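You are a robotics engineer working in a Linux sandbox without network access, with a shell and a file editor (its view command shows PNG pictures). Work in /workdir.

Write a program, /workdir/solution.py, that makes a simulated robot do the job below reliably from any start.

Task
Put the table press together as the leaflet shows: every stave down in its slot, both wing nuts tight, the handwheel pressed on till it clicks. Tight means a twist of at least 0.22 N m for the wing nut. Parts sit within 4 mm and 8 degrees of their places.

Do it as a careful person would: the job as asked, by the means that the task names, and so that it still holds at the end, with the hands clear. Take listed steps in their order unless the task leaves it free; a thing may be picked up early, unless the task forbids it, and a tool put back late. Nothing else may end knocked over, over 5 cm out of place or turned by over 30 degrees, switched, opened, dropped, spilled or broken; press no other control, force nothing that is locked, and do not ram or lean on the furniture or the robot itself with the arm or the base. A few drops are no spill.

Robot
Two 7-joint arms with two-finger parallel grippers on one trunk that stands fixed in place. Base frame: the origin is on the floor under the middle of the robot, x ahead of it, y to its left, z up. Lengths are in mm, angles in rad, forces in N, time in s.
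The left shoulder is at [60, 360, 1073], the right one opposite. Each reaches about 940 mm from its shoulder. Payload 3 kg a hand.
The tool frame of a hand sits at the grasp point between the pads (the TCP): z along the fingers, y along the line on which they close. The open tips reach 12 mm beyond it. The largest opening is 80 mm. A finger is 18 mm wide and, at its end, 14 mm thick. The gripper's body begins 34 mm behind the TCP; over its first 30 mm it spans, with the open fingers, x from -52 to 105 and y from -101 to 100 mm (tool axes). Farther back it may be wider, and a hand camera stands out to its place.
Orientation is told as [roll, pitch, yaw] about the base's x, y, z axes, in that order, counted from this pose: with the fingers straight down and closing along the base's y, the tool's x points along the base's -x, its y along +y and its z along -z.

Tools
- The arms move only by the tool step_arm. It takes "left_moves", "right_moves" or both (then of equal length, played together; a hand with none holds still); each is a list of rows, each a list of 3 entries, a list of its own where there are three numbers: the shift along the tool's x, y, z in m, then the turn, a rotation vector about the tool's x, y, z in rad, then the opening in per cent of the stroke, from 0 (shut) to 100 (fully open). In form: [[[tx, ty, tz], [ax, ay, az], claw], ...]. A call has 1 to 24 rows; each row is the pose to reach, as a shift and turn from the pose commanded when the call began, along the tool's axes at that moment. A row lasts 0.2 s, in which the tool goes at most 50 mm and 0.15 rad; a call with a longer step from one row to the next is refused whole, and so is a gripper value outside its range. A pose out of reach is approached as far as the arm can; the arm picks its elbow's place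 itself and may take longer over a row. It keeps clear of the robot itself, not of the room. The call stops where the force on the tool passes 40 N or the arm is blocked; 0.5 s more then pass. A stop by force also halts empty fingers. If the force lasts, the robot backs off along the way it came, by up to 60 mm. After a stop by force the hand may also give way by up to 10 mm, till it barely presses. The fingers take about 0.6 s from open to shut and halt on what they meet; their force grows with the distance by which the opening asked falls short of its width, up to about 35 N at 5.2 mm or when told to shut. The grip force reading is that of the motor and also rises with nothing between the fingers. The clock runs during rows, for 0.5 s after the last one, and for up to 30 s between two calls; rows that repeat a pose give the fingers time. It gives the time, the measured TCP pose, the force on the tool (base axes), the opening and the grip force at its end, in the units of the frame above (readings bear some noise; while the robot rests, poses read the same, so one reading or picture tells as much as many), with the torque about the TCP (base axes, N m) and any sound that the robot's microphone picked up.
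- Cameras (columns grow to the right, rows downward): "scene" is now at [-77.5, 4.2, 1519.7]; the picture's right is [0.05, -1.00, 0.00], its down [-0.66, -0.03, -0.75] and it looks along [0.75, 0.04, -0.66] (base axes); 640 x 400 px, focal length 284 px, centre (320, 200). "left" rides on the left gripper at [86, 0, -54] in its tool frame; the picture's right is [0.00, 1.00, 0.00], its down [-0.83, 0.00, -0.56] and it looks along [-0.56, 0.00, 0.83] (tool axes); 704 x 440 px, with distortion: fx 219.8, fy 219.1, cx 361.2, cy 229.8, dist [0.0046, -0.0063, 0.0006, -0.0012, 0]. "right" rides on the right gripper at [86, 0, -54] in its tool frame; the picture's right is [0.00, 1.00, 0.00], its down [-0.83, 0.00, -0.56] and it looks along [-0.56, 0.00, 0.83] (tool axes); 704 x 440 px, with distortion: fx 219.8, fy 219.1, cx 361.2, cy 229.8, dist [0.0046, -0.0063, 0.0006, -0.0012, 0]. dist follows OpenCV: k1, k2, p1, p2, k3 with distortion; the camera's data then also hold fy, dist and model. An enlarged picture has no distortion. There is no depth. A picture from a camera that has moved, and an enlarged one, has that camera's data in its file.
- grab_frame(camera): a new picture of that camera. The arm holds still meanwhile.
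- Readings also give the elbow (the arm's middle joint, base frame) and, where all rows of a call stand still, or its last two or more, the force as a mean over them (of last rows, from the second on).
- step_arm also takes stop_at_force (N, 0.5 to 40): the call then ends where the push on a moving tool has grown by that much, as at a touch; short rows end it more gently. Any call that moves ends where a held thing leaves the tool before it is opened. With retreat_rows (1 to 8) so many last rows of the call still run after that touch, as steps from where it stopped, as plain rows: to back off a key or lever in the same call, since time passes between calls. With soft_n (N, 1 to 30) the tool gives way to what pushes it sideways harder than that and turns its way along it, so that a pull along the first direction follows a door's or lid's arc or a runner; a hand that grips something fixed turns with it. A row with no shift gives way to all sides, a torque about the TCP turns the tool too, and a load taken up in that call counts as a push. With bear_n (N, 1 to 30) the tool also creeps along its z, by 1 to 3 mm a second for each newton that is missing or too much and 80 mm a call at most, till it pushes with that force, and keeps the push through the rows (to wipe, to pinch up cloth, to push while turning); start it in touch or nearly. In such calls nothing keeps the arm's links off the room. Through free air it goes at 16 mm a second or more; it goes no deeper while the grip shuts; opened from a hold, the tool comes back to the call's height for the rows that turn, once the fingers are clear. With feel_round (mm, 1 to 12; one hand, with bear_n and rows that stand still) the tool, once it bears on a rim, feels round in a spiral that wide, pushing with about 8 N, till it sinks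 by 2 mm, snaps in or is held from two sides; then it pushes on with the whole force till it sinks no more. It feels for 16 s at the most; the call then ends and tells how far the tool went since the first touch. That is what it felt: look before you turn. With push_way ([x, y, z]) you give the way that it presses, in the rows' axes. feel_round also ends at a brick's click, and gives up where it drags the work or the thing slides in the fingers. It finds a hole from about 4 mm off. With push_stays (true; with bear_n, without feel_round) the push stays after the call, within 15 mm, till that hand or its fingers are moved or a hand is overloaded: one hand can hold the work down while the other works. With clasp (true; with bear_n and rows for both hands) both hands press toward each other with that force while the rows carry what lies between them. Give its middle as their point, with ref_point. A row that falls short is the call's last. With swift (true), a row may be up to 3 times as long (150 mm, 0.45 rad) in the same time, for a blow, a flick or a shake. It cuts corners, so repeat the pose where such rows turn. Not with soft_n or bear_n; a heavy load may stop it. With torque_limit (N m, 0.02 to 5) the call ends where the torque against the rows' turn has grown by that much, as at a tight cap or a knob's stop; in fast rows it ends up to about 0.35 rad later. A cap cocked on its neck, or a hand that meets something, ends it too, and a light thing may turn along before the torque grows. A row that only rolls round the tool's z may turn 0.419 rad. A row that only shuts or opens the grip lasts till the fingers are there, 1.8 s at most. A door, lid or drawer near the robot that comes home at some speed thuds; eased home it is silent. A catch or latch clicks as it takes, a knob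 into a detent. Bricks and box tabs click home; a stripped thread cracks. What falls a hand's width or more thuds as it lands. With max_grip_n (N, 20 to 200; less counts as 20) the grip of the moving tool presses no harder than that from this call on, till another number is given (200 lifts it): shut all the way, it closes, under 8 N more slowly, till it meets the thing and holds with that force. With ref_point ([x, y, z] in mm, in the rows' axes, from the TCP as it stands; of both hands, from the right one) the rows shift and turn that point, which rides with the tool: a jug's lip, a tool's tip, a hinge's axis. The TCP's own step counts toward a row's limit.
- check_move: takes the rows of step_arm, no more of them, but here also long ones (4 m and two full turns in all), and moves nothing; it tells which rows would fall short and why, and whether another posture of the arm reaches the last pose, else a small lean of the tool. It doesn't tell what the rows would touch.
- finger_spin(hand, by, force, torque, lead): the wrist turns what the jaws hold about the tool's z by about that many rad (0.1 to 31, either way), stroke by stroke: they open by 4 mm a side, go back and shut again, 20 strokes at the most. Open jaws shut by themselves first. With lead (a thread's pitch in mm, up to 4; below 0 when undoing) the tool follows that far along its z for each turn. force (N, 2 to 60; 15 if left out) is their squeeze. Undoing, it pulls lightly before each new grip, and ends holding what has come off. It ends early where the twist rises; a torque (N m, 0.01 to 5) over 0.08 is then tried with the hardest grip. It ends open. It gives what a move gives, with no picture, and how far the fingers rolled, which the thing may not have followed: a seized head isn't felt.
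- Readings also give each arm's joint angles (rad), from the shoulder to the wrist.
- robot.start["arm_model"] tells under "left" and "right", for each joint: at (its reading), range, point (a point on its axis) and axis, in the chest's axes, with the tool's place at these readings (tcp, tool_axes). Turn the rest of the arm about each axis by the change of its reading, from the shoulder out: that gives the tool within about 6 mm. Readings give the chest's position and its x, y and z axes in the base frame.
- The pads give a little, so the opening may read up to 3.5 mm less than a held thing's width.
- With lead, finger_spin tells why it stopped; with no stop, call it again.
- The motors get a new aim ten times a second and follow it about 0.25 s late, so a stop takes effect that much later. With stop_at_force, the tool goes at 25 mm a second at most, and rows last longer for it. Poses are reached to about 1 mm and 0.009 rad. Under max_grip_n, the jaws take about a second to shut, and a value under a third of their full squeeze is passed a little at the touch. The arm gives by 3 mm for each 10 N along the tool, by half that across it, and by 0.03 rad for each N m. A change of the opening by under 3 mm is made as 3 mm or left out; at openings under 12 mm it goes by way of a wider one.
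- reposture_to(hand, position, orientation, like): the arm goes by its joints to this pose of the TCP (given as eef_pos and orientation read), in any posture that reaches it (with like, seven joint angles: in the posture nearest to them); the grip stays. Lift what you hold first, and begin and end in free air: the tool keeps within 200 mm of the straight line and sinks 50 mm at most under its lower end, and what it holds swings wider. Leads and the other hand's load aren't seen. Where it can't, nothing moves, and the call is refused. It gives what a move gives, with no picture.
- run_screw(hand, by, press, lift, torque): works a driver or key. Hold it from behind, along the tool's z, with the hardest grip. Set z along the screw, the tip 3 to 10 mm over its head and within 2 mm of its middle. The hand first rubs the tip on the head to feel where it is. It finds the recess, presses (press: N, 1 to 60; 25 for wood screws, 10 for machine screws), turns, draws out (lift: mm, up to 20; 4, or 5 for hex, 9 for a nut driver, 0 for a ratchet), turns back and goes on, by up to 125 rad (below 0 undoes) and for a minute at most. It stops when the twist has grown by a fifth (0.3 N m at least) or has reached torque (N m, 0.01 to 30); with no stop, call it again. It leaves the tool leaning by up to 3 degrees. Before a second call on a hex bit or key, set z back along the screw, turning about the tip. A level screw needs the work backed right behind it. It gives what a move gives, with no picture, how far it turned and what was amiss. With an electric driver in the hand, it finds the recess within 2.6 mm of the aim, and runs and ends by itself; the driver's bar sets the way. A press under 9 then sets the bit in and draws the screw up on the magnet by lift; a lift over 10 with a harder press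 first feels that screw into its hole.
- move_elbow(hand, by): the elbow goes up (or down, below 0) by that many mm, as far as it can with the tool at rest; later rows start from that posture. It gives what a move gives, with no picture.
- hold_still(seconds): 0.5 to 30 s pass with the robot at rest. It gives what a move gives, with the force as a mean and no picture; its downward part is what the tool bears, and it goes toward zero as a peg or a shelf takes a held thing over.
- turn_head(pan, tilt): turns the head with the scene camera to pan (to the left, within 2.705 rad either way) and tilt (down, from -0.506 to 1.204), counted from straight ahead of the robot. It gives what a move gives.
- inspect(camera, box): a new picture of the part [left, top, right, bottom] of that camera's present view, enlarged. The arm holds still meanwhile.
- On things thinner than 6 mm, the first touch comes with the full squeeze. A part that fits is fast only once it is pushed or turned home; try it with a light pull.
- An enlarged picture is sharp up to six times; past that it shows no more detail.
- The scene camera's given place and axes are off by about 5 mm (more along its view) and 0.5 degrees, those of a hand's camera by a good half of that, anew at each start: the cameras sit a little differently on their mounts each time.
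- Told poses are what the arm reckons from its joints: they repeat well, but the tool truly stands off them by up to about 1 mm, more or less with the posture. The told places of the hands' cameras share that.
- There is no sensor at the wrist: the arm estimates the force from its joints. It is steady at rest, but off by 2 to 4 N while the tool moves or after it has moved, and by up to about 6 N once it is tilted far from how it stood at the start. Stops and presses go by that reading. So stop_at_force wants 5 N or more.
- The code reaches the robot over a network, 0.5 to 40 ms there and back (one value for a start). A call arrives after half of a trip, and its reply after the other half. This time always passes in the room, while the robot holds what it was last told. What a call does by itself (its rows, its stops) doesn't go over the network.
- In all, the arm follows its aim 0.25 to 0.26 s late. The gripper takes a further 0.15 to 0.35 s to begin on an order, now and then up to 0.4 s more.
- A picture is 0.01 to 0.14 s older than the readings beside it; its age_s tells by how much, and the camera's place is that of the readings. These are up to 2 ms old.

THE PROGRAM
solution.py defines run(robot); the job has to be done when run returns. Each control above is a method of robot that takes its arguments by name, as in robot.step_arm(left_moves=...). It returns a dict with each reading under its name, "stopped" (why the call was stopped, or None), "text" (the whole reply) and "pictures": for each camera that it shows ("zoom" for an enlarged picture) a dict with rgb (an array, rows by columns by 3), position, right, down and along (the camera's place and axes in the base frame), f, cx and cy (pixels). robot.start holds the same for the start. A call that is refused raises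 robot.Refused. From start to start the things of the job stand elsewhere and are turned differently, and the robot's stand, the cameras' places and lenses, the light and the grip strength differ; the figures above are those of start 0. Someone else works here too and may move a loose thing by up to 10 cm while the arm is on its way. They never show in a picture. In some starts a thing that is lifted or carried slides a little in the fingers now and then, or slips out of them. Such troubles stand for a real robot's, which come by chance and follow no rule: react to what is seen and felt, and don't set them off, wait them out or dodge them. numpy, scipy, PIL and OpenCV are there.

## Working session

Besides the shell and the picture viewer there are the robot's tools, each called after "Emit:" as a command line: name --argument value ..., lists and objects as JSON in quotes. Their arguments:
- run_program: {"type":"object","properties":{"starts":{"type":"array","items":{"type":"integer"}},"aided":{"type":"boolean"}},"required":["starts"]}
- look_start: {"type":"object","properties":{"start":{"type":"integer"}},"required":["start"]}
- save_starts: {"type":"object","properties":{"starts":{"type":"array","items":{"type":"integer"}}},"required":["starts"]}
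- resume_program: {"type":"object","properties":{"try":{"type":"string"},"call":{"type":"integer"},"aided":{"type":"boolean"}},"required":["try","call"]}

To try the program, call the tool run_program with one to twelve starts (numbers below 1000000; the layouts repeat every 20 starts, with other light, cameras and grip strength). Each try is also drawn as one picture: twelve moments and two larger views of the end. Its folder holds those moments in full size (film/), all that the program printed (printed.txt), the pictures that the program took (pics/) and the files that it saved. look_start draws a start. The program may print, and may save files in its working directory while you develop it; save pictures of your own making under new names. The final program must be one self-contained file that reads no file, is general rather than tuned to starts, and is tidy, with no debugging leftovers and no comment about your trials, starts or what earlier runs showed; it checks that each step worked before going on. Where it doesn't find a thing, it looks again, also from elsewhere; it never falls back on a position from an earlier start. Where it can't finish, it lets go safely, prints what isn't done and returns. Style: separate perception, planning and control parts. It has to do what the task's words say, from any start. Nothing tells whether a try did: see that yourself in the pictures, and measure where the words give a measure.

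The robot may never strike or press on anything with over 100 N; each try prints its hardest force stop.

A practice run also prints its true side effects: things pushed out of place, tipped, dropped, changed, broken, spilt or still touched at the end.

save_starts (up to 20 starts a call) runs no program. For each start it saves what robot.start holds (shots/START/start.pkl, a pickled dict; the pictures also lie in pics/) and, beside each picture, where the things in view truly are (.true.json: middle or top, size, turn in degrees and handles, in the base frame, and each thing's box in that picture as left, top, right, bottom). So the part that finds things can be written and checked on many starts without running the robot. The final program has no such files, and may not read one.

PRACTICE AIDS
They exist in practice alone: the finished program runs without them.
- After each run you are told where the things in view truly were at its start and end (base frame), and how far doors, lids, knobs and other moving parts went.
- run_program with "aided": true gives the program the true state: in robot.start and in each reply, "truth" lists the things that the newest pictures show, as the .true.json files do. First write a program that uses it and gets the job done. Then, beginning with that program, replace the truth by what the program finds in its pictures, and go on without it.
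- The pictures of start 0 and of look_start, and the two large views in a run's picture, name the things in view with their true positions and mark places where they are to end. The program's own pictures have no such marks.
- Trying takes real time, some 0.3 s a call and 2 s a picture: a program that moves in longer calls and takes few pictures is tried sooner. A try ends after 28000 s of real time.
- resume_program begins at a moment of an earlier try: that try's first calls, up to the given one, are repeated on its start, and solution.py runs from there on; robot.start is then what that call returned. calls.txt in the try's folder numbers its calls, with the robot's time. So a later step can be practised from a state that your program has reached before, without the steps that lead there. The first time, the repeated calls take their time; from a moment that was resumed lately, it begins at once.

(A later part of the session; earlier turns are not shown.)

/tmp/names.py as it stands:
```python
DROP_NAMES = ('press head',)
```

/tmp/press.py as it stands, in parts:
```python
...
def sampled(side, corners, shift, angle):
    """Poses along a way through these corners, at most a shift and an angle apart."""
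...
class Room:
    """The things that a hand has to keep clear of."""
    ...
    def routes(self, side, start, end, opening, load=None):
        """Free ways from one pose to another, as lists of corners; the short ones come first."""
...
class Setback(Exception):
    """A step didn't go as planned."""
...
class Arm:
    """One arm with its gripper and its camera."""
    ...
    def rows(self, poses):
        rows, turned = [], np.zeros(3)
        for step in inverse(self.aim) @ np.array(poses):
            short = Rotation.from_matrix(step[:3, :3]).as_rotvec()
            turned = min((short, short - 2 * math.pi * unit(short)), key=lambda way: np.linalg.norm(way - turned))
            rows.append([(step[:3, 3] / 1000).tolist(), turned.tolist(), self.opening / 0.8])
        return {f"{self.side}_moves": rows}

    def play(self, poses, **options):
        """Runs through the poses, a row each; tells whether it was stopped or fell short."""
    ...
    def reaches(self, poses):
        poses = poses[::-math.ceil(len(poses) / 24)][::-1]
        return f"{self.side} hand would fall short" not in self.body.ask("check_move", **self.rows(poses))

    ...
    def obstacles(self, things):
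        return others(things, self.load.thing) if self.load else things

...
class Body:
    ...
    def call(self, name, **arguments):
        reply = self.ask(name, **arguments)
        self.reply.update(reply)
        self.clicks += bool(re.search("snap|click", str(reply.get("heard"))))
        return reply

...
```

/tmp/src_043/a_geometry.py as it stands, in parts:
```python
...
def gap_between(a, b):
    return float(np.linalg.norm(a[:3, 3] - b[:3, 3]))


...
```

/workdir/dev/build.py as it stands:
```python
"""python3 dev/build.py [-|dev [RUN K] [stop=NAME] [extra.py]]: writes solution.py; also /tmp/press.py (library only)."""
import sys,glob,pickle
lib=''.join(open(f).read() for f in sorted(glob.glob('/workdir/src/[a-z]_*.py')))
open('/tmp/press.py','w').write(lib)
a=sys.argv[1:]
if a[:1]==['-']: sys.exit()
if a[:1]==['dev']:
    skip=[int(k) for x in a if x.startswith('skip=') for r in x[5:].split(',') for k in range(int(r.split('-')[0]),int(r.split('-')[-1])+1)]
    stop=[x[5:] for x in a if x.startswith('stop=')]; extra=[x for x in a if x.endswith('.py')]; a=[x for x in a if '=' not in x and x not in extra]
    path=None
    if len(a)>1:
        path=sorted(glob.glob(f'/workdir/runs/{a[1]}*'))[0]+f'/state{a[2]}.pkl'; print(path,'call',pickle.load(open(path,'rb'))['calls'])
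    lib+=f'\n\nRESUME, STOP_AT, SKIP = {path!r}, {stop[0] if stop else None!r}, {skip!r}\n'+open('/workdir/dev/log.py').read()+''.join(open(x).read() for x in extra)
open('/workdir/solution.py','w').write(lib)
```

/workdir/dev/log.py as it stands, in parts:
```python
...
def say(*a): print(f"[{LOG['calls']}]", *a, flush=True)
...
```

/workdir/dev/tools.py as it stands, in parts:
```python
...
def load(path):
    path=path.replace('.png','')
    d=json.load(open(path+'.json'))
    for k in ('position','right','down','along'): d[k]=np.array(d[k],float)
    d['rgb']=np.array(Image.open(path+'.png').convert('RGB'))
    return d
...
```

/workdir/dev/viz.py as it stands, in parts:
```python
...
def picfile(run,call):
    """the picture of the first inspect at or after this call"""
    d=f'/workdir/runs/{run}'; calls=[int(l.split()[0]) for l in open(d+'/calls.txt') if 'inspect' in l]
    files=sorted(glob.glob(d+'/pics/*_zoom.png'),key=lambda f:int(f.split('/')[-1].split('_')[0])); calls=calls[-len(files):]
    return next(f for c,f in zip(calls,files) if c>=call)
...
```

```bash
cd /workdir && cat dev/log.py | head -150
```

```text
# development only: logging and state snapshots around the job
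import time, pickle, os, sys
np.set_printoptions(precision=1, suppress=True, linewidth=200)
LOG = {'calls': 0, 't0': time.time()}
def show(at): return f"{at[:3,3]}r{np.degrees(Rotation.from_matrix(at[:3,:3]).as_euler('xyz'))}"
def say(*a): print(f"[{LOG['calls']}]", *a, flush=True)
_call, _reaches, _match, _find, _plan_next, _step, _cal = Body.call, Arm.reaches, match, find, plan_next, Job.advance, calibrate
def call(self, name, **k):
    r = _call(self, name, **k); LOG['calls'] += 1; LOG['clock'] = r.get('clock', LOG.get('clock')); LOG['truth'] = r.get('truth')
    extra = r.get('heard') or ''
    if any('out of reach' in q for q in r): say('SHORT', [v for q, v in r.items() if 'out of reach' in q][0][:150])
    for q, v in r.items():
        if 'leant' in q or 'hardest' in q or isinstance(v, str) and q != 'text' and 'leant' in v: say('LEANT', q, str(v)[:160])
    if name == 'move_elbow': say('  move_elbow', k, np.array(r[k['hand'] + '_elbow']), r['stopped'] or '')
    if name == 'step_arm' and (r['stopped'] and 'changed by as' not in r['stopped'] or extra):
        s = 'left' if 'left_moves' in k else 'right'
        say('STOP', (r['stopped'] or '')[:70], extra, 'F', np.array(r[s + '_wrist_force']), 'p', np.array(r[s + '_eef_pos']), 'w', r[s + '_gripper_width'])
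    return r
def reaches(self, poses):
    ok = _reaches(self, poses); LOG['calls'] += 1
    if not ok and LOG.get('short') != show(poses[-1]):
        LOG['short'] = show(poses[-1]); say('falls short', self.side, show(self.aim), show(poses[-1]), self.reading('joint angles').round(2).tolist(), str(LOG['check'].get(self.side + ' hand would fall short'))[:260])
    return ok
_ask = Body.ask
def ask(self, name, **k):
    r = _ask(self, name, **k)
    if name == 'check_move': LOG['check'] = r
    if name == 'reposture_to': s = k['hand']; say('  reposture', s, np.round(self.reply[s + '_joint angles'], 1), '->', np.round(r[s + '_joint angles'], 1), r['stopped'] or '')
    return r
Body.ask = ask
def match(view, thing, spans, frame=None, keep=3):
    m = _match(view, thing, spans, frame, keep)
    if not LOG.get('quiet'): say(f'  see {thing.shape.name} d{show(inverse(thing.at) @ m.at)} s={m.support:.2f} n={m.count}')
    return m
_held = match_held; HELD = []
def match_held(view, thing, tool):
    LOG['quiet'] = 1; m = _held(view, thing, tool); LOG['quiet'] = 0
    HELD.append(dict(call=LOG['calls'], name=thing.shape.name, at=thing.at, tool=tool, cam=view.at, found=m.at, support=m.support, truth=LOG.get('truth'),
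                     screens=[(t.shape.name, t.at) for t in view.screens_of(thing)][:-1], width=view.screens[-1].shape.solids[0, 1] * 2 - 14))
    pickle.dump(HELD, open('held.pkl', 'wb'))
    say(f'  held {thing.shape.name} d{show(inverse(thing.at) @ m.at)} s={m.support:.2f} n={m.count}', true_of(thing.shape, m.at)); return m
def true_of(shape, at):
    c = carry(at, np.array([0, 0, (shape.balls[:, 2].max() + shape.balls[:, 2].min()) / 2]))
    T = [t for t in LOG.get('truth') or [] if t['name'] == shape.name]
    if not T: return ''
    t = min(T, key=lambda t: np.linalg.norm(t['centre'] - c))
    return f"TRUE-est {t['centre'] - c} " + str({k: v for k, v in t.items() if k not in ('name', 'centre', 'box', 'size', 'boxes')})[:90]
def find(thing, looks):
    LOG['quiet'] = 1; ms = _find(thing, looks); LOG['quiet'] = 0; m = ms[0]
    say(f'  find {thing.shape.name} {show(m.at)} s={m.support:.2f} n={m.count}'); return ms
_fallen = find_fallen
def find_fallen(thing, views, area, likely):
    pickle.dump(dict(name=thing.shape.name, area=area, likely=likely, truth=LOG.get('truth'), screens=[(t.shape.name, t.at) for t in views[-1].screens_of(thing)],
                     views=[(v.picture, v.at, v.screens[-1].at if v.screens[-1].shape.name == 'fingers' else None) for v in views]), open(f"fallen{LOG['calls']}.pkl", 'wb'))
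    t0 = time.time(); LOG['quiet'] = 1; m = _fallen(thing, views, area, likely); LOG['quiet'] = 0
    say(f'  fallen {thing.shape.name} {show(m.at)} s={m.support:.2f} n={m.count} views={len(views)} {time.time()-t0:.0f}s', true_of(thing.shape, m.at)); return m
_view = View.__init__
def view_init(self, picture, *a): _view(self, picture, *a); self.picture = picture
View.__init__ = view_init
def calibrate(*a):
    LOG['quiet'] = 1; r = _cal(*a); LOG['quiet'] = 0; say('calib', show(r[0]), show(r[1])); return r
def plan_next(things, parts, goals):
    t0 = time.time(); t = _plan_next(things, parts, goals)
    say('plan', t and f"{t.side} {t.thing.shape.name} at {t.start[:2,3]} h{t.grip.tool[2,3]:.0f} tilt {np.degrees(math.acos(-t.grip.tool[2,2])):.0f} lean {t.goal.lean/DEG:.0f} cost {t.cost:.0f}" + ('' if t.goals is goals else f' {"DRAG" if t.dragged else "RELAY"} w{t.grip.width} {show(t.goal.at)}'), f'{time.time()-t0:.0f}s')
    return t
def traced(cls, name, after):
    old = getattr(cls, name)
    def new(self, *a, **k):
        r = old(self, *a, **k); say(' ', name, after(self, r, *a)); return r
    setattr(cls, name, new)
_open = Arm.set_opening
def set_opening(self, o, **k):
    _open(self, o, **k)
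    if o == 0: say('  shut w=', self.width, 'F', self.reading('wrist_force'))
Arm.set_opening = set_opening
traced(Arm, 'sink', lambda s, r, *a: f'{r} ' + (f"{(s.tool @ s.load.grip - LOG['goal'].at)[:3,3]}" if s.load and 'goal' in LOG else ''))
traced(Arm, 'adopt', lambda s, r, *a: f'{s.side} {a[0]}')
_feel = Arm.feel_length
def feel(self, goal):
    before = self.load.grip; _feel(self, goal); say('  feel_length', (inverse(before) @ self.load.grip)[:3, 3])
Arm.feel_length = feel
traced(Arm, 'wiggle', lambda s, r, *a: a)
traced(Arm, 'twist_about', lambda s, r, *a: f'{r:.2f} w={s.width}')
_insert = Arm.insert
def insert(self, goal, p): LOG['goal'] = goal; return _insert(self, goal, p)
_init = Setback.__init__
def setback(self, *a):
    _init(self, *a); say('SETBACK', *a)
    LOG['setbacks'] = LOG.get('setbacks', 0) + 1
    if LOG['setbacks'] > MAX_SETBACKS or time.time() - LOG['t0'] > MAX_REAL: raise SystemExit
MAX_SETBACKS = 7
SHAPES = {s.name: s for s in (BASE, STAVE, RACK, PLATE, HOOP, HEAD, BOARD, WASHER, NUT, WHEEL, LEAFLET)}
def snapshot(job):
    T = job.things; ix = lambda t: None if t is None else T.index(t)
    return dict(things=[(t.shape.name, t.at, ix(t.holder)) for t in T], tight=[ix(v) for v in job.tight], lenses=job.body.lenses,
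                scene=job.body.scene_mount, arms={s: (a.mount, a.aim, a.opening) for s, a in job.body.arms.items()}, bias={s: a.bias for s, a in job.body.arms.items()}, calls=LOG['calls'])
def restore(job, d):
    T = job.things; T += [Thing(SHAPES[n], at) for n, at, _ in d['things']]
    for t, (_, _, h) in zip(T, d['things']): t.holder = None if h is None else T[h]
    job.tight = [T[v] for v in d.get('tight', [])]; job.body.lenses = d['lenses']; job.body.scene_mount = d['scene']; LOG['calls'] = d['calls']
    for s, a in job.body.arms.items(): a.mount, a.aim, a.opening = d['arms'][s]; a.bias = d.get('bias', {}).get(s, np.zeros(3))
_open_steps = Job.open_steps
Job.open_steps = lambda self: [s for s in _open_steps(self) if [t[0] for t in STEPS].index(s[0]) not in SKIP]
MAX_REAL = 3600
def step(self):
    name = self.open_steps()[0][0]
    if STOP_AT and STOP_AT in name or time.time() - LOG['t0'] > MAX_REAL: say('TIME/STOP'); raise SystemExit
    k = [s[0] for s in STEPS].index(name)
    if k > LOG.get('k', -1): LOG['k'] = k; pickle.dump(snapshot(self), open(f'state{k}.pkl', 'wb'))
    say(f"=== {k} {name} clock={LOG.get('clock')} real={time.time()-LOG['t0']:.0f}")
    return _step(self)
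Body.call, Arm.reaches, Arm.insert, Job.advance, Setback.__init__ = call, reaches, insert, step, setback
CPU = {}
def timed(name, f):
    def g(*a, **k):
        t = time.process_time()
        try: return f(*a, **k)
        finally: CPU[name] = CPU.get(name, 0) + time.process_time() - t
    return g
plan_next, match, find, find_fallen, plan_posture = (timed(n, f) for n, f in (('plan', plan_next), ('match', match), ('find', find), ('fallen', find_fallen), ('posture', plan_posture)))
Arm.follow_route = timed('route', Arm.follow_route)
def run(robot):
    job = Job(robot)
    if RESUME: restore(job, pickle.load(open(RESUME, 'rb'))); job.scout.survey = lambda: None
    try: job.run()
    except SystemExit: pass
    say(f"end clock={LOG.get('clock')} real={time.time()-LOG['t0']:.0f} cpu={time.process_time():.0f}", {k: round(v) for k, v in CPU.items()})
    print('.' * int(os.environ.get('PAD', 3000)))
```

```bash
cd /workdir && cat > dev/drop3.py <<'EOF'

# development only: lets a small part fall over the basket, to try the recovery
import random
RNG = random.Random()
MAX_SETBACKS, MAX_REAL = 14, 1500
LEFT = {'n': 1}
def follow(self, things, end):
    room = Room(self.obstacles(things))
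    if self.load and self.load.thing.shape.name in DROP_NAMES and LEFT['n'] > 0 and gap_between(self.aim, end) > 100:
        for corners in room.routes(self.side, self.aim, end, max(self.opening, self.width), self.load):
            poses = sampled(self.side, [self.aim, *corners], 48, 0.14)
            if self.reaches(poses):
                fine = sampled(self.side, [self.aim, *corners], 8, 0.14)
                off = np.array([np.linalg.norm(((p @ self.load.grip)[:3, 3] - things[0].place)[:2]) for p in fine])
                say('ROUTE nearest', off.min().round(), 'over basket mm', 8 * (off < 75).sum(), 'of', 8 * len(fine), 'rows', len(poses))
                ks = np.flatnonzero((off < 62) & (np.arange(len(off)) < len(off) - 4))
                if not len(ks): break
                LEFT['n'] -= 1; k = RNG.choice(list(ks))
                self.play(sampled(self.side, [self.aim, *[c for c in corners[:1]], fine[k]], 48, 0.14))
                say('DROP', self.load.thing.shape.name, (self.tool @ self.load.grip)[:3, 3] - things[0].place)
                self.opening = self.load.opening; self.body.call('step_arm', **self.rows([self.aim] * 6))
                raise Setback('dropped on purpose')
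    return _follow(self, things, end)
_follow = Arm.follow_route
Arm.follow_route = follow
EOF
echo "DROP_NAMES = ('washer',)" > /tmp/names.py; python3 dev/build.py dev 040_start122 15 stop=nut dev/drop3.py /tmp/names.py; grep -n "STEPS" -A14 src/a_geometry.py | head -30
```

```text
/workdir/runs/040_start122/state15.pkl call 423
420:STEPS = [
421-    ("the strainer plate", PLATE, upright(z=PLATE_FLOOR)),
422-    *((f"the stave at {bearing} degrees", STAVE, slot_place(bearing))
423-      for bearing in (0, 30, -30, 60, -60, -90, 90, 120, -120, 150, -150, 180)),
424-    ("the hoop", HOOP, upright(z=STAVE_TOP - HOOP_LEDGE)),
425-    ("the press head", HEAD, upright(z=POST_SHOULDER - BEAM_LOW)),
426-    *((f"the {side} washer", WASHER, upright(0, y, BEAM_TOP)) for side, y in SIDES),
427-    *((f"the {side} wing nut", NUT, upright(0, y, BEAM_TOP + WASHER_HEIGHT)) for side, y in SIDES),
428-    ("the handwheel", WHEEL, upright(z=POST_SHOULDER - BEAM_LOW + SPINDLE_TOP - WHEEL_SOCKET)),
429-]
430-
431-
432-@dataclass(eq=False)
433-class Thing:
434-    """A shape at a pose; it may sit in a holder, stand for several things seen as one, or have gone astray.
```

Emit:
resume_program --try "040_start122" --call 423

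```text
start 122: the program ran to its end; ended at 839 s after 107 calls; force stops 0; side effects: none; picture: runs/045_start122/film.png
truly, at the start (base frame, mm): strainer plate middle [768.0, 515.0, 754.0], turned 134.0 degrees; hoop middle [893.0, 301.0, 755.0], turned -143.0 degrees; press head middle [846.0, -248.0, 797.0], turned -93.0 degrees; stave middle [602.0, 388.0, 798.0], turned -92.0 degrees; stave middle [601.0, 342.0, 798.0], turned -92.0 degrees; stave middle [600.0, 296.0, 798.0], turned -92.0 degrees; stave middle [599.0, 250.0, 798.0], turned -92.0 degrees; stave middle [648.0, 387.0, 798.0], turned -92.0 degrees; stave middle [647.0, 341.0, 798.0], turned -92.0 degrees; stave middle [646.0, 295.0, 798.0], turned -92.0 degrees; stave middle [645.0, 249.0, 798.0], turned -92.0 degrees; stave middle [694.0, 385.0, 798.0], turned -92.0 degrees; stave middle [693.0, 339.0, 798.0], turned -92.0 degrees; stave middle [692.0, 293.0, 798.0], turned -92.0 degrees; stave middle [691.0, 247.0, 798.0], turned -92.0 degrees; washer middle [621.0, -192.0, 762.0], turned -86.0 degrees
truly, at the end (base frame, mm): strainer plate middle [790.0, 49.0, 797.0], turned 104.0 degrees; hoop middle [790.0, 50.0, 877.0], turned -159.0 degrees; press head middle [790.0, 50.0, 955.0], turned -90.0 degrees; stave middle [728.0, 50.0, 825.0], turned 180.0 degrees; stave middle [790.0, 113.0, 825.0], turned -90.0 degrees; stave middle [790.0, -12.0, 825.0], turned -90.0 degrees; stave middle [821.0, 104.0, 825.0], turned -120.0 degrees; stave middle [736.0, 18.0, 825.0], turned -150.0 degrees; stave middle [736.0, 81.0, 825.0], turned -30.0 degrees; stave middle [821.0, -5.0, 825.0], turned -60.0 degrees; stave middle [844.0, 81.0, 825.0], turned -150.0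 degrees; stave middle [759.0, -4.0, 825.0], turned 60.0 degrees; stave middle [758.0, 104.0, 825.0], turned 120.0 degrees; stave middle [844.0, 19.0, 825.0], turned 150.0 degrees; stave middle [853.0, 50.0, 825.0], turned -180.0 degrees; washer middle [790.0, 153.0, 942.0], turned 171.0 degrees
.......................................................................................................................................................................................................................................................................................................................................................................................................................................................................................................................................................................................................................................................................................................................................................................................................................................................................................................................................................................................................................................................................................................................................................................................................................................................................................................................................................................................................................................................................................................................................................................................................................................................................................................................................................................................................................................................................................................................................................................................................................................................................................................................................................................................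............................................................................................................................................................................................................................................................................................................................................................................................................
```

```bash
cd /workdir && grep -E "ROUTE|DROP|SETBACK|fallen|plan|Not done|Stopped|end clock|STOP" runs/045_start122/printed.txt | cut -c1-200; grep -E "DROP|SETBACK|fallen|plan|Not done|Stopped" runs/030_start{16,17,6}/printed.txt | cut -c1-170 | grep -A4 -E "DROP (washer|wing)" | head -70
```

```text
[423] plan left washer at [ 620.3 -191.3] h9 tilt 5 lean 0 cost 17 2s
[436] ROUTE nearest 45.0 over basket mm 120 of 744 rows 16
[437] DROP washer [-34.5  29.9 330.1]
[438] STOP  thud F [ 1.8 -0.1  0.2] p [ 756.3   79.8 1078.9] w 37.8
[438] SETBACK dropped on purpose
[462]   fallen washer [762.2  80.1 908.4]r[-0.9 -0.4  0. ] s=0.67 n=144 views=4 9s 
[478]   fallen washer [761.5  80.3 908.4]r[-1.3 -0.9  0. ] s=0.72 n=262 views=4 10s 
[478] plan left washer at [761.5  80.3] h14 tilt 10 lean 0 cost 32 2s
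[503] plan right washer at [ 626.  -254.9] h10 tilt 10 lean 0 cost 17 1s
[530] TIME/STOP
[530] end clock=839.3 real=162 cpu=34 {'plan': 5, 'route': 1, 'match': 23, 'fallen': 19}
runs/030_start16/printed.txt:[1831] DROP washer [ 764.5 -311.8  984.3]
runs/030_start16/printed.txt:[1832] SETBACK the washer slipped out of the fingers
runs/030_start16/printed.txt:[1853]   fallen washer [ 761.1 -331.   740. ]r[ 0.  0. -0.] s=0.52 n=265 views=4 11s TRUE-est [ 29.9 333.  200. ] {'yaw': -15.0, 'tilt': 0, '
runs/030_start16/printed.txt:[1866]   fallen washer [ 762.2 -331.2  740. ]r[0. 0. 0.] s=0.54 n=264 views=4 4s TRUE-est [ 28.8 333.2 200. ] {'yaw': -15.0, 'tilt': 0, 'foot
runs/030_start16/printed.txt:[1879]   fallen washer [ 762.  -330.3  740. ]r[-0.  0. -0.] s=0.60 n=265 views=4 9s TRUE-est [ 29.  332.3 200. ] {'yaw': -15.0, 'tilt': 0, 'f
--
runs/030_start17/printed.txt:[2916] DROP washer [ 674.2 -187.2 1073.7]
runs/030_start17/printed.txt:[2917] SETBACK the washer slipped out of the fingers
runs/030_start17/printed.txt:[2938]   fallen washer [ 660.2 -220.   740. ]r[ 0.  0. -0.] s=0.73 n=264 views=4 6s TRUE-est [ 0.8 -0.   0. ] {'yaw': -170.0, 'tilt': 0, 'foo
runs/030_start17/printed.txt:[2942] SETBACK the right hand finds no free way
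runs/030_start17/printed.txt:[2951]   fallen washer [ 660.6 -219.8  740. ]r[-0.  0. -0.] s=0.85 n=198 views=3 1s TRUE-est [ 0.4 -0.2  0. ] {'yaw': -170.0, 'tilt': 0, 'foo
--
runs/030_start6/printed.txt:[604] DROP washer [ 790.2 -202.3  984.7]
runs/030_start6/printed.txt:[605] SETBACK the washer slipped out of the fingers
runs/030_start6/printed.txt:[626]   fallen washer [ 746.9 -299.7  739. ]r[-4.1 -6.5  0.3] s=0.57 n=268 views=4 6s TRUE-est [ 42.3 300.6 201.1] {'yaw': -15.0, 'tilt': 0, '
runs/030_start6/printed.txt:[639]   fallen washer [ 747.2 -299.6  740. ]r[0. 0. 0.] s=0.75 n=263 views=4 2s TRUE-est [ 41.8 300.6 200. ] {'yaw': -15.0, 'tilt': 0, 'foot_t
runs/030_start6/printed.txt:[639] plan right washer at [ 747.2 -299.6] h12 tilt 0 lean 0 cost 26 2s
--
runs/030_start6/printed.txt:[718] DROP wing nut [ 719.1 -207.3 1020.6]
runs/030_start6/printed.txt:[719] SETBACK the wing nut slipped out of the fingers
runs/030_start6/printed.txt:[741]   fallen wing nut [ 614.3 -217.2  748. ]r[  89.7   -7.5 -113.9] s=0.55 n=404 views=4 87s 
runs/030_start6/printed.txt:[754]   fallen wing nut [ 614.1 -218.1  748.2]r[  89.3  -16.5 -116.6] s=0.70 n=401 views=4 19s 
runs/030_start6/printed.txt:[754] plan None 27s
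--
runs/030_start6/printed.txt:[853] DROP wing nut [ 737.2 -466.5  980.7]
runs/030_start6/printed.txt:[854] SETBACK the wing nut slipped out of the fingers
runs/030_start6/printed.txt:[875]   fallen wing nut [ 792.6 -441.4  740. ]r[  0.    0.  102.4] s=0.61 n=391 views=4 55s 
runs/030_start6/printed.txt:[879] SETBACK the right hand finds no free way
runs/030_start6/printed.txt:[885] SETBACK the right hand finds no free way
```

```bash
cd /workdir && sed -i "s/os.environ.get('PAD', 3000)/os.environ.get('PAD', 3000)/" dev/log.py && sed -i "s/LEFT = {'n': 1}/LEFT = {'n': 2}/" dev/drop3.py && echo "DROP_NAMES = ('wing nut',)" > /tmp/names.py; python3 dev/build.py dev 040_start122 17 stop=handwheel dev/drop3.py /tmp/names.py
```

```text
/workdir/runs/040_start122/state17.pkl call 477
```

Emit:
resume_program --try "040_start122" --call 477

```text
start 122: the program ran to its end; ended at 1709 s after 396 calls; force stops 0; side effects: none; picture: runs/046_start122/film.png
truly, at the start (base frame, mm): strainer plate middle [768.0, 515.0, 754.0], turned 134.0 degrees; hoop middle [893.0, 301.0, 755.0], turned -143.0 degrees; press head middle [846.0, -248.0, 797.0], turned -93.0 degrees; stave middle [602.0, 388.0, 798.0], turned -92.0 degrees; stave middle [601.0, 342.0, 798.0], turned -92.0 degrees; stave middle [600.0, 296.0, 798.0], turned -92.0 degrees; stave middle [599.0, 250.0, 798.0], turned -92.0 degrees; stave middle [648.0, 387.0, 798.0], turned -92.0 degrees; stave middle [647.0, 341.0, 798.0], turned -92.0 degrees; stave middle [646.0, 295.0, 798.0], turned -92.0 degrees; stave middle [645.0, 249.0, 798.0], turned -92.0 degrees; stave middle [694.0, 385.0, 798.0], turned -92.0 degrees; stave middle [693.0, 339.0, 798.0], turned -92.0 degrees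; stave middle [692.0, 293.0, 798.0], turned -92.0 degrees; stave middle [691.0, 247.0, 798.0], turned -92.0 degrees; washer middle [621.0, -192.0, 762.0], turned -86.0 degrees
truly, at the end (base frame, mm): strainer plate middle [790.0, 49.0, 797.0], turned 104.0 degrees; hoop middle [793.0, 48.0, 877.0], turned -158.0 degrees; press head middle [790.0, 50.0, 955.0], turned -90.0 degrees; stave middle [729.0, 50.0, 825.0], turned -180.0 degrees; stave middle [790.0, 112.0, 825.0], turned -90.0 degrees; stave middle [790.0, -13.0, 825.0], turned -90.0 degrees; stave middle [822.0, 104.0, 825.0], turned -120.0 degrees; stave middle [737.0, 19.0, 825.0], turned -150.0 degrees; stave middle [737.0, 80.0, 825.0], turned -30.0 degrees; stave middle [821.0, -4.0, 825.0], turned -60.0 degrees; stave middle [844.0, 81.0, 825.0], turned -150.0 degrees; stave middle [759.0, -4.0, 825.0], turned 60.0 degrees; stave middle [760.0, 102.0, 825.0], turned 120.0 degrees; stave middle [844.0, 19.0, 825.0], turned 150.0 degrees; stave middle [853.0, 50.0, 825.0], turned 180.0 degrees; washer middle [790.0, 151.0, 942.0], turned -135.0 degrees
....................................................................................................................................................................................................................................................................................................................................................................................................................................................................................................................................................................................................................................................................................................................................................................................................................................................................................................................................................................................................................................................................................................................................................................................................................................................................................................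...............................................................................................................................................................................................................................................................................................................................................................................................................................................................................................................................................................................................................................................................................................................................................................................................................................................................................................................................................................................................................................................................................................................................................................................................................................................................................................
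```

```bash
cd /workdir && grep -E "ROUTE|DROP|SETBACK|fallen|plan|Not done|Stopped|end clock|STOP" runs/046_start122/printed.txt | cut -c1-200
```

```text
[477] plan left wing nut at [ 690.9 -186.5] h15 tilt 25 lean 0 cost 16 0s
[490] ROUTE nearest 29.0 over basket mm 144 of 720 rows 16
[491] DROP wing nut [-21.8  28.5 327.1]
[492] STOP  thud, thud, thud F [1.  0.  0.1] p [ 769.2   78.3 1081.6] w 30.0
[492] SETBACK dropped on purpose
[516]   fallen wing nut [681.8 109.2 754.2]r[124.    0.  140.1] s=0.72 n=336 views=4 65s 
[529]   fallen wing nut [681.8 109.4 754.2]r[124.    0.  139.5] s=0.83 n=315 views=4 15s 
[529] plan left wing nut at [681.8 109.4] h-24 tilt 122 lean 0 cost 27 DRAG w0 [681.8 159.4 754.2]r[124.    0.  139.5] 3s
[534] SETBACK the left hand was stopped on its way
[557]   fallen wing nut [681.8 109.4 754.2]r[124.    0.  139.2] s=0.71 n=325 views=4 73s 
[570]   fallen wing nut [681.7 109.3 754.2]r[124.    0.  138.9] s=0.83 n=316 views=4 13s 
[570] plan left wing nut at [681.7 109.3] h-24 tilt 122 lean 0 cost 27 DRAG w0 [681.7 159.3 754.2]r[124.    0.  138.9] 3s
[603]   fallen wing nut [668.3 139.2 748.6]r[ 90.   17.  122.5] s=0.68 n=374 views=4 69s 
[616]   fallen wing nut [668.5 139.4 748.6]r[ 90.   17.  121.3] s=0.84 n=358 views=4 12s 
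[616] plan left wing nut at [668.5 139.4] h23 tilt 104 lean 0 cost 14 DRAG w0 [625.2 164.4 748.6]r[ 90.   17.  121.3] 4s
[649]   fallen wing nut [630.  155.9 748.6]r[ 90.   17.  138.7] s=0.69 n=376 views=4 68s 
[662]   fallen wing nut [630.4 155.6 748.6]r[ 90.   17.  140.7] s=0.81 n=376 views=4 13s 
[662] plan left wing nut at [630.4 155.6] h-9 tilt 78 lean 0 cost 10 DRAG w0 [630.4 205.6 748.6]r[ 90.   17.  140.7] 81s
[692]   fallen wing nut [631.  195.6 748.6]r[ 90.   17.  176.9] s=0.66 n=380 views=4 73s 
[705]   fallen wing nut [630.9 195.3 748.6]r[ 90.   17.  176.7] s=0.82 n=379 views=4 15s 
[705] plan left wing nut at [630.9 195.3] h15 tilt 99 lean 0 cost 45 DRAG w46 [596.3 175.3 748.6]r[ 90.   17.  176.7] 33s
[714] SETBACK the fingers missed the wing nut
[734]   fallen wing nut [630.9 195.8 748.6]r[ 90.   17.  177.2] s=0.69 n=379 views=4 71s 
[747]   fallen wing nut [631.5 195.8 748.6]r[ 90.   17.  178.5] s=0.80 n=389 views=4 12s 
[747] plan left wing nut at [631.5 195.8] h15 tilt 90 lean 0 cost 44 DRAG w46 [596.9 175.8 748.6]r[ 90.   17.  178.5] 39s
[756] SETBACK the fingers missed the wing nut
[776]   fallen wing nut [631.6 195.3 748.6]r[ 90.   17.  176.9] s=0.68 n=378 views=4 67s 
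[789]   fallen wing nut [631.6 195.5 748.6]r[ 90.   17.  176.8] s=0.82 n=379 views=4 15s 
[789] plan right wing nut at [631.6 195.5] h15 tilt 99 lean 0 cost 52 DRAG w46 [597.  175.5 748.6]r[-90.  -17.   -3.2] 40s
[797] STOP stopped in row 1 (right hand): the held thing left the tool; the comma  F [-1.3 -1.  -1.6] p [633.3 209.6 753.6] w 11.3
[798] SETBACK the fingers missed the wing nut
[818]   fallen wing nut [627.9 187.7 748.6]r[  90.    17.  -147.7] s=0.63 n=412 views=4 72s 
[831]   fallen wing nut [627.5 187.4 748.6]r[  90.    17.  -148.2] s=0.76 n=408 views=4 15s 
[831] plan left wing nut at [627.5 187.4] h8 tilt 90 lean 0 cost 4 DRAG w0 [627.5 137.4 748.6]r[  90.    17.  -148.2] 6s
[860]   fallen wing nut [626.8 165.9 748.6]r[  90.    17.  -149.1] s=0.66 n=410 views=4 69s 
[873]   fallen wing nut [626.7 166.  748.6]r[  90.    17.  -148.2] s=0.81 n=408 views=4 14s 
[873] TIME/STOP
[873] end clock=1709.4 real=1510 cpu=984 {'plan': 208, 'route': 4, 'match': 186, 'fallen': 753}
```

```bash
cd /workdir && sed -n '/^\[529\]/,/^\[540\]/p' runs/046_start122/printed.txt | cut -c1-260; sed -n '/^\[705\] plan/,/^\[718\]/p' runs/046_start122/printed.txt | cut -c1-200; ls runs/046_start122/pics | grep png | tr '\n' ' ' | sed 's/_zoom.png//g'; grep -n "NUT = \|ON_ITS_SIDE\|def hand_shape" -A7 src/a_geometry.py | head -70
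```

```text
[529]   fallen wing nut [681.8 109.4 754.2]r[124.    0.  139.5] s=0.83 n=315 views=4 15s 
[529] === 17 the left wing nut clock=843.0 real=177
[529] plan left wing nut at [681.8 109.4] h-24 tilt 122 lean 0 cost 27 DRAG w0 [681.8 159.4 754.2]r[124.    0.  139.5] 3s
[529]   reposture left [ 0.1 -0.6 -0.4  2.5 -0.2  1.2 -0.1] -> [-0.1  0.  -0.1  2.  -0.   1.2 -0.1] 
[533]   see wing nut d[-0.2 -0.   0. ]r[-0.  -0.7  0.4] s=0.94 n=81
[534] SETBACK the left hand was stopped on its way
[541]   see rack d[-0.3  0.6  0.4]r[ 0.  -0.2 -0.2] s=0.81 n=180
[541]   see board d[-0.2  0.   0. ]r[-0.   0.  -0.4] s=0.74 n=195
[541]   reposture left [-0.3 -0.6 -0.   2.5 -0.   1.2 -0.3] -> [-0.2  0.   0.1  2.   0.   1.2 -0.1] 
[550]   reposture right [-0.2 -0.6 -0.1  2.5 -0.1  1.2 -0.2] -> [-0.1  0.  -0.   2.  -0.   1.2 -0.1] 
[557]   fallen wing nut [681.8 109.4 754.2]r[124.    0.  139.2] s=0.71 n=325 views=4 73s 
[557]   reposture left [-0.1 -0.6 -0.2  2.5 -0.1  1.2 -0.2] -> [-0.1  0.  -0.1  2.   0.   1.2 -0.1] 
[570]   fallen wing nut [681.7 109.3 754.2]r[124.    0.  138.9] s=0.83 n=316 views=4 13s 
[570]   see handwheel d[-0.3  0.8 -0.1]r[-0.   0.  -0.1] s=0.90 n=138
[570] === 17 the left wing nut clock=937.5 real=314
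[570] plan left wing nut at [681.7 109.3] h-24 tilt 122 lean 0 cost 27 DRAG w0 [681.7 159.3 754.2]r[124.    0.  138.9] 3s
[570]   reposture left [ 0.2 -0.6 -0.4  2.5 -0.2  1.2 -0.1] -> [-0.1  0.  -0.1  2.   0.   1.2 -0.1] 
[574]   see wing nut d[-0.3 -0.2 -0.3]r[-0.  -0.2  0.1] s=0.92 n=81
[576]   see wing nut d[0.4 0.4 0.4]r[-0.  0. -0.] s=0.96 n=72
[587]   see rack d[-0.5  0.6  0.4]r[ 0.1 -0.2 -0.1] s=0.83 n=180
[587]   see board d[-0.2 -0.   0.1]r[-0.   0.  -0.4] s=0.75 n=195
[587]   see handwheel d[-0.3  0.7 -0.1]r[ 0.   0.  -0.1] s=0.87 n=138
[587]   reposture left [-0.3 -0.6  0.   2.5  0.   1.2 -0.3] -> [-0.2  0.   0.   2.  -0.   1.2 -0.1] 
[596]   reposture right [-0.2 -0.6 -0.1  2.5 -0.   1.2 -0.2] -> [-0.1  0.   0.   2.   0.   1.2 -0.1] 
[603]   fallen wing nut [668.3 139.2 748.6]r[ 90.   17.  122.5] s=0.68 n=374 views=4 69s 
[603]   reposture left [-0.1 -0.6 -0.2  2.5 -0.1  1.2 -0.2] -> [-0.1  0.  -0.1  2.   0.   1.2 -0.1] 
[616]   fallen wing nut [668.5 139.4 748.6]r[ 90.   17.  121.3] s=0.84 n=358 views=4 12s 
[616] === 17 the left wing nut clock=1045.0 real=453
[616] plan left wing nut at [668.5 139.4] h23 tilt 104 lean 0 cost 14 DRAG w0 [625.2 164.4 748.6]r[ 90.   17.  121.3] 4s
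[616]   reposture left [ 0.  -0.6 -0.3  2.5 -0.2  1.2 -0.1] -> [-0.1  0.  -0.1  2.   0.   1.2 -0.1] 
[620]   see wing nut d[-0.4 -0.2 -0.2]r[-0.1  0.4 -0. ] s=0.86 n=85
[622]   see wing nut d[-0.1 -0.1  0.2]r[ 0. -0. -0.] s=0.89 n=81
[633]   see rack d[-0.4  0.5  0.4]r[ 0.1 -0.2 -0.2] s=0.83 n=180
[633]   see board d[-0.1 -0.   0.1]r[-0.   0.  -0.3] s=0.73 n=195
[633]   see handwheel d[-0.4  0.6 -0.1]r[ 0.   0.  -0.1] s=0.87 n=138
[633]   reposture left [-0.2 -0.6 -0.   2.5 -0.   1.2 -0.3] -> [-0.2  0.   0.   2.  -0.   1.2 -0.1] 
[642]   reposture right [-0.2 -0.6 -0.1  2.5 -0.   1.2 -0.2] -> [-0.1  0.  -0.   2.  -0.   1.2 -0.1] 
[649]   fallen wing nut [630.  155.9 748.6]r[ 90.   17.  138.7] s=0.69 n=376 views=4 68s 
[649]   reposture left [-0.1 -0.6 -0.2  2.5 -0.1  1.2 -0.2] -> [-0.1  0.  -0.1  2.  -0.   1.2 -0.1] 
[662]   fallen wing nut [630.4 155.6 748.6]r[ 90.   17.  140.7] s=0.81 n=376 views=4 13s 
[662] === 17 the left wing nut clock=1154.9 real=592
[662] plan left wing nut at [630.4 155.6] h-9 tilt 78 lean 0 cost 10 DRAG w0 [630.4 205.6 748.6]r[ 90.   17.  140.7] 81s
[662]   reposture left [ 0.1 -0.6 -0.4  2.5 -0.2  1.2 -0.1] -> [-0.1  0.  -0.1  2.   0.   1.2 -0.1] 
[666]   see wing nut d[ 0.2 -0.3 -0.1]r[-0.   0.1  0. ] s=0.82 n=113
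[668]   see wing nut d[-0.  -0.4 -0.1]r[ 0.1 -0.3  0. ] s=0.86 n=110
[679]   see rack d[-0.3  0.7  0.4]r[ 0.1 -0.2 -0.2] s=0.83 n=180
[679]   see board d[-0.2  0.1  0.1]r[-0.   0.  -0.4] s=0.72 n=195
[679]   see handwheel d[-0.2  0.7 -0.1]r[ 0.   0.  -0.1] s=0.87 n=138
[679]   reposture left [-0.4 -0.6  0.1  2.5  0.   1.2 -0.3] -> [-0.2  0.   0.   2.  -0.   1.2 -0.1] 
[692]   fallen wing nut [631.  195.6 748.6]r[ 90.   17.  176.9] s=0.66 n=380 views=4 73s 
[692]   reposture left [ 0.  -0.6 -0.3  2.5 -0.2  1.2 -0.1] -> [-0.1  0.  -0.1  2.  -0.   1.2 -0.1] 
[705]   fallen wing nut [630.9 195.3 748.6]r[ 90.   17.  176.7] s=0.82 n=379 views=4 15s 
[705] === 17 the left wing nut clock=1272.6 real=825
[705] plan left wing nut at [630.9 195.3] h15 tilt 99 lean 0 cost 45 DRAG w46 [596.3 175.3 748.6]r[ 90.   17.  176.7] 33s
[705]   reposture left [ 0.3 -0.6 -0.5  2.5 -0.3  1.3 -0. ] -> [-0.   0.  -0.1  2.   0.   1.2 -0.1] 
[709]   see wing nut d[ 0.  -0.1  0.6]r[-0.1  0.2 -0. ] s=0.84 n=101
[711]   see wing nut d[-0.1  0.3 -0.3]r[-0.1  0.3  0. ] s=0.83 n=85
[713]   shut w= 42.6 F [ 0.7 -0.2  0.8]
[714] SETBACK the fingers missed the wing nut
[721]   see rack d[-0.4  0.7  0.4]r[ 0.1 -0.2 -0.2] s=0.84 n=180
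[721]   see board d[-0.3  0.1  0. ]r[-0.   0.  -0.3] s=0.74 n=195
[721]   reposture left [-0.3 -0.6 -0.   2.5  0.   1.2 -0.3] -> [-0.2  0.   0.   2.   0.   1.2 -0.1] 
[734]   fallen wing nut [630.9 195.8 748.6]r[ 90.   17.  177.2] s=0.69 n=379 views=4 71s 
[734]   reposture left [ 0.  -0.6 -0.3  2.5 -0.2  1.2 -0.2] -> [-0.1  0.  -0.1  2.   0.   1.2 -0.1] 
[747]   fallen wing nut [631.5 195.8 748.6]r[ 90.   17.  178.5] s=0.80 n=389 views=4 12s 
[747]   see handwheel d[-0.3  0.7 -0.1]r[ 0.   0.  -0.1] s=0.87 n=138
[747] === 17 the left wing nut clock=1381.7 real=996
[747] plan left wing nut at [631.5 195.8] h15 tilt 90 lean 0 cost 44 DRAG w46 [596.9 175.8 748.6]r[ 90.   17.  178.5] 39s
[747]   reposture left [ 0.3 -0.7 -0.5  2.5 -0.3  1.3 -0. ] -> [-0.   0.  -0.1  2.   0.   1.2 -0.1] 
[751]   see wing nut d[ 0.4  0.  -0.1]r[ 0.3 -1.1 -0. ] s=0.80 n=96
[753]   see wing nut d[-0.6 -0.1  0. ]r[0. 0. 0.] s=0.85 n=58
[755]   shut w= 42.8 F [-1.7  0.6  4.3]
[756] SETBACK the fingers missed the wing nut
[763]   see rack d[-0.4  0.7  0.4]r[ 0.  -0.2 -0.2] s=0.82 n=180
[763]   see board d[-0.2  0.1  0. ]r[-0.   0.  -0.4] s=0.72 n=195
[763]   reposture left [-0.3 -0.6  0.   2.5  0.   1.2 -0.3] -> [-0.2  0.   0.   2.  -0.   1.2 -0.1] 
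[776]   fallen wing nut [631.6 195.3 748.6]r[ 90.   17.  176.9] s=0.68 n=378 views=4 67s 
[776]   reposture left [ 0.  -0.6 -0.3  2.5 -0.2  1.2 -0.2] -> [-0.1  0.  -0.1  2.  -0.   1.2 -0.1] 
[789]   fallen wing nut [631.6 195.5 748.6]r[ 90.   17.  176.8] s=0.82 n=379 views=4 15s 
[789]   see handwheel d[-0.3  0.7 -0.1]r[ 0.   0.  -0.1] s=0.88 n=138
[789] === 17 the left wing nut clock=1491.9 real=1176
[789] plan right wing nut at [631.6 195.5] h15 tilt 99 lean 0 cost 52 DRAG w46 [597.  175.5 748.6]r[-90.  -17.   -3.2] 40s
[789]   reposture right [-0.2 -0.6 -0.1  2.5 -0.1  1.2 -0.2] -> [-0.1  0.  -0.   2.   0.   1.2 -0.1] 
[793]   see wing nut d[-0.8 -0.4  0.2]r[-0.1  0.4 -0. ] s=0.91 n=87
[795]   see wing nut d[ 0.1  0.2 -0.1]r[ 0.  -0.2  0. ] s=0.92 n=84
[797] STOP stopped in row 1 (right hand): the held thing left the tool; the comma  F [-1.3 -1.  -1.6] p [633.3 209.6 753.6] w 11.3
[797]   shut w= 11.3 F [-1.3 -1.  -1.6]
[798] SETBACK the fingers missed the wing nut
[805]   see rack d[-0.4  0.6  0.4]r[ 0.  -0.2 -0.2] s=0.83 n=180
[805]   see board d[-0.1  0.   0.1]r[-0.   0.  -0.3] s=0.73 n=195
[805]   reposture left [ 0.3 -0.6 -0.5  2.5 -0.3  1.3 -0. ] -> [-0.   0.  -0.1  2.   0.   1.2 -0.1] 
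[818]   fallen wing nut [627.9 187.7 748.6]r[  90.    17.  -147.7] s=0.63 n=412 views=4 72s 
[818]   reposture left [ 0.  -0.6 -0.3  2.5 -0.2  1.2 -0.2] -> [-0.1  0.  -0.   2.   0.   1.2 -0.1] 
[831]   fallen wing nut [627.5 187.4 748.6]r[  90.    17.  -148.2] s=0.76 n=408 views=4 15s 
[831]   see handwheel d[-0.2  0.7 -0.1]r[ 0.   0.  -0.1] s=0.89 n=138
[831] === 17 the left wing nut clock=1602.6 real=1366
[831] plan left wing nut at [627.5 187.4] h8 tilt 90 lean 0 cost 4 DRAG w0 [627.5 137.4 748.6]r[  90.    17.  -148.2] 6s
[831]   reposture left [ 0.3 -0.7 -0.5  2.5 -0.3  1.3 -0. ] -> [-0.   0.  -0.1  2.   0.   1.2 -0.1] 
[835]   see wing nut d[ 0.  -0.2 -0.4]r[ 0.1 -0.2 -0. ] s=0.82 n=113
[837]   see wing nut d[ 0.1 -0.3  0.4]r[-0.2  0.7  0. ] s=0.82 n=107
[847]   see rack d[-0.4  0.6  0.4]r[ 0.1 -0.2 -0.2] s=0.82 n=180
[847]   see board d[-0.  -0.   0.1]r[-0.   0.  -0.4] s=0.73 n=195
[847]   see handwheel d[-0.3  0.7 -0.2]r[ 0.   0.  -0.1] s=0.88 n=138
[847]   reposture left [-0.1 -0.6 -0.2  2.5 -0.1  1.2 -0.2] -> [-0.   0.  -0.1  2.   0.   1.2 -0.1] 
[860]   fallen wing nut [626.8 165.9 748.6]r[  90.    17.  -149.1] s=0.66 n=410 views=4 69s 
[860]   reposture left [ 0.  -0.6 -0.3  2.5 -0.2  1.2 -0.1] -> [-0.1  0.  -0.1  2.   0.   1.2 -0.1] 
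[873]   fallen wing nut [626.7 166.  748.6]r[  90.    17.  -148.2] s=0.81 n=408 views=4 14s 
[873] TIME/STOP
[873] end clock=1709.4 real=1510 cpu=984 {'plan': 208, 'route': 4, 'match': 186, 'fallen': 753}
....................................................................................................................................................................................................................................................................
[705] plan left wing nut at [630.9 195.3] h15 tilt 99 lean 0 cost 45 DRAG w46 [596.3 175.3 748.6]r[ 90.   17.  176.7] 33s
[705]   reposture left [ 0.3 -0.6 -0.5  2.5 -0.3  1.3 -0. ] -> [-0.   0.  -0.1  2.   0.   1.2 -0.1] 
[709]   see wing nut d[ 0.  -0.1  0.6]r[-0.1  0.2 -0. ] s=0.84 n=101
[711]   see wing nut d[-0.1  0.3 -0.3]r[-0.1  0.3  0. ] s=0.83 n=85
[713]   shut w= 42.6 F [ 0.7 -0.2  0.8]
[714] SETBACK the fingers missed the wing nut
[721]   see rack d[-0.4  0.7  0.4]r[ 0.1 -0.2 -0.2] s=0.84 n=180
[721]   see board d[-0.3  0.1  0. ]r[-0.   0.  -0.3] s=0.74 n=195
[721]   reposture left [-0.3 -0.6 -0.   2.5  0.   1.2 -0.3] -> [-0.2  0.   0.   2.   0.   1.2 -0.1] 
[734]   fallen wing nut [630.9 195.8 748.6]r[ 90.   17.  177.2] s=0.69 n=379 views=4 71s 
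[734]   reposture left [ 0.  -0.6 -0.3  2.5 -0.2  1.2 -0.2] -> [-0.1  0.  -0.1  2.   0.   1.2 -0.1] 
[747]   fallen wing nut [631.5 195.8 748.6]r[ 90.   17.  178.5] s=0.80 n=389 views=4 12s 
[747]   see handwheel d[-0.3  0.7 -0.1]r[ 0.   0.  -0.1] s=0.87 n=138
[747] === 17 the left wing nut clock=1381.7 real=996
[747] plan left wing nut at [631.5 195.8] h15 tilt 90 lean 0 cost 44 DRAG w46 [596.9 175.8 748.6]r[ 90.   17.  178.5] 39s
[747]   reposture left [ 0.3 -0.7 -0.5  2.5 -0.3  1.3 -0. ] -> [-0.   0.  -0.1  2.   0.   1.2 -0.1] 
[751]   see wing nut d[ 0.4  0.  -0.1]r[ 0.3 -1.1 -0. ] s=0.80 n=96
[753]   see wing nut d[-0.6 -0.1  0. ]r[0. 0. 0.] s=0.85 n=58
[755]   shut w= 42.8 F [-1.7  0.6  4.3]
[756] SETBACK the fingers missed the wing nut
[763]   see rack d[-0.4  0.7  0.4]r[ 0.  -0.2 -0.2] s=0.82 n=180
[763]   see board d[-0.2  0.1  0. ]r[-0.   0.  -0.4] s=0.72 n=195
[763]   reposture left [-0.3 -0.6  0.   2.5  0.   1.2 -0.3] -> [-0.2  0.   0.   2.  -0.   1.2 -0.1] 
[776]   fallen wing nut [631.6 195.3 748.6]r[ 90.   17.  176.9] s=0.68 n=378 views=4 67s 
[776]   reposture left [ 0.  -0.6 -0.3  2.5 -0.2  1.2 -0.2] -> [-0.1  0.  -0.1  2.  -0.   1.2 -0.1] 
[789]   fallen wing nut [631.6 195.5 748.6]r[ 90.   17.  176.8] s=0.82 n=379 views=4 15s 
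[789]   see handwheel d[-0.3  0.7 -0.1]r[ 0.   0.  -0.1] s=0.88 n=138
[789] === 17 the left wing nut clock=1491.9 real=1176
[789] plan right wing nut at [631.6 195.5] h15 tilt 99 lean 0 cost 52 DRAG w46 [597.  175.5 748.6]r[-90.  -17.   -3.2] 40s
[789]   reposture right [-0.2 -0.6 -0.1  2.5 -0.1  1.2 -0.2] -> [-0.1  0.  -0.   2.   0.   1.2 -0.1] 
[793]   see wing nut d[-0.8 -0.4  0.2]r[-0.1  0.4 -0. ] s=0.91 n=87
[795]   see wing nut d[ 0.1  0.2 -0.1]r[ 0.  -0.2  0. ] s=0.92 n=84
[797] STOP stopped in row 1 (right hand): the held thing left the tool; the comma  F [-1.3 -1.  -1.6] p [633.3 209.6 753.6] w 11.3
[797]   shut w= 11.3 F [-1.3 -1.  -1.6]
[798] SETBACK the fingers missed the wing nut
[805]   see rack d[-0.4  0.6  0.4]r[ 0.  -0.2 -0.2] s=0.83 n=180
[805]   see board d[-0.1  0.   0.1]r[-0.   0.  -0.3] s=0.73 n=195
[805]   reposture left [ 0.3 -0.6 -0.5  2.5 -0.3  1.3 -0. ] -> [-0.   0.  -0.1  2.   0.   1.2 -0.1] 
[818]   fallen wing nut [627.9 187.7 748.6]r[  90.    17.  -147.7] s=0.63 n=412 views=4 72s 
[818]   reposture left [ 0.  -0.6 -0.3  2.5 -0.2  1.2 -0.2] -> [-0.1  0.  -0.   2.   0.   1.2 -0.1] 
[831]   fallen wing nut [627.5 187.4 748.6]r[  90.    17.  -148.2] s=0.76 n=408 views=4 15s 
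[831]   see handwheel d[-0.2  0.7 -0.1]r[ 0.   0.  -0.1] s=0.89 n=138
[831] === 17 the left wing nut clock=1602.6 real=1366
[831] plan left wing nut at [627.5 187.4] h8 tilt 90 lean 0 cost 4 DRAG w0 [627.5 137.4 748.6]r[  90.    17.  -148.2] 6s
[831]   reposture left [ 0.3 -0.7 -0.5  2.5 -0.3  1.3 -0. ] -> [-0.   0.  -0.1  2.   0.   1.2 -0.1] 
[835]   see wing nut d[ 0.  -0.2 -0.4]r[ 0.1 -0.2 -0. ] s=0.82 n=113
[837]   see wing nut d[ 0.1 -0.3  0.4]r[-0.2  0.7  0. ] s=0.82 n=107
[847]   see rack d[-0.4  0.6  0.4]r[ 0.1 -0.2 -0.2] s=0.82 n=180
[847]   see board d[-0.  -0.   0.1]r[-0.   0.  -0.4] s=0.73 n=195
[847]   see handwheel d[-0.3  0.7 -0.2]r[ 0.   0.  -0.1] s=0.88 n=138
[847]   reposture left [-0.1 -0.6 -0.2  2.5 -0.1  1.2 -0.2] -> [-0.   0.  -0.1  2.   0.   1.2 -0.1] 
[860]   fallen wing nut [626.8 165.9 748.6]r[  90.    17.  -149.1] s=0.66 n=410 views=4 69s 
[860]   reposture left [ 0.  -0.6 -0.3  2.5 -0.2  1.2 -0.1] -> [-0.1  0.  -0.1  2.   0.   1.2 -0.1] 
[873]   fallen wing nut [626.7 166.  748.6]r[  90.    17.  -148.2] s=0.81 n=408 views=4 14s 
[873] TIME/STOP
[873] end clock=1709.4 real=1510 cpu=984 {'plan': 208, 'route': 4, 'match': 186, 'fallen': 753}
........................................................................................................................................................................................................
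524 531 533 546 547 548 552 555 561 564 569 572 575 578 582 588 589 590 595 598 604 607 612 615 618 621 625 627 637 638 639 643 646 652 655 660 663 666 669 673 675 685 686 687 691 694 700 703 707 711 714 717 721 723 733 734 735 739 742 745 748 752 755 758 761 766 768 776 777 778 782 785 788 791 795 799 802 805 809 811 819 820 821 825 828 831 834 839 842 845 848 852 854 862 863 864 868 871 874 878 882 885 888 891 895 897 906 907 908 912 915 918 921 925 928 931 934 408:ON_ITS_SIDE = {STAVE: turn("x", 90 * DEG), NUT: turn("x", 90 * DEG), WHEEL: turn("x", 148.5 * DEG)}
409-
410-
411-def slot_place(bearing):
412-    """A stave's pose in the slot at this bearing (degrees, 0 is opposite the spout)."""
413-    return upright(yaw=bearing * DEG) @ upright(SLOT_RADIUS, 0, SLOT_FLOOR, 90 * DEG)
414-
415-
--
475:def hand_shape(opening):
476-    """The gripper with the arm's last link, in the tool's frame."""
477-    boxes = [
478-        ((-20, -102, -52), (20, 102, -34)),         # the body, in three tiers
479-        ((-25, -104, -72), (25, 104, -52)),
480-        ((-32, -104, -102), (32, 104, -72)),
481-        ((-52, -17, -82), (-19, 17, -40)),          # the box on its back
482-        ((20, -6, -100), (80, 6, -66)),             # the camera's stalk
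```

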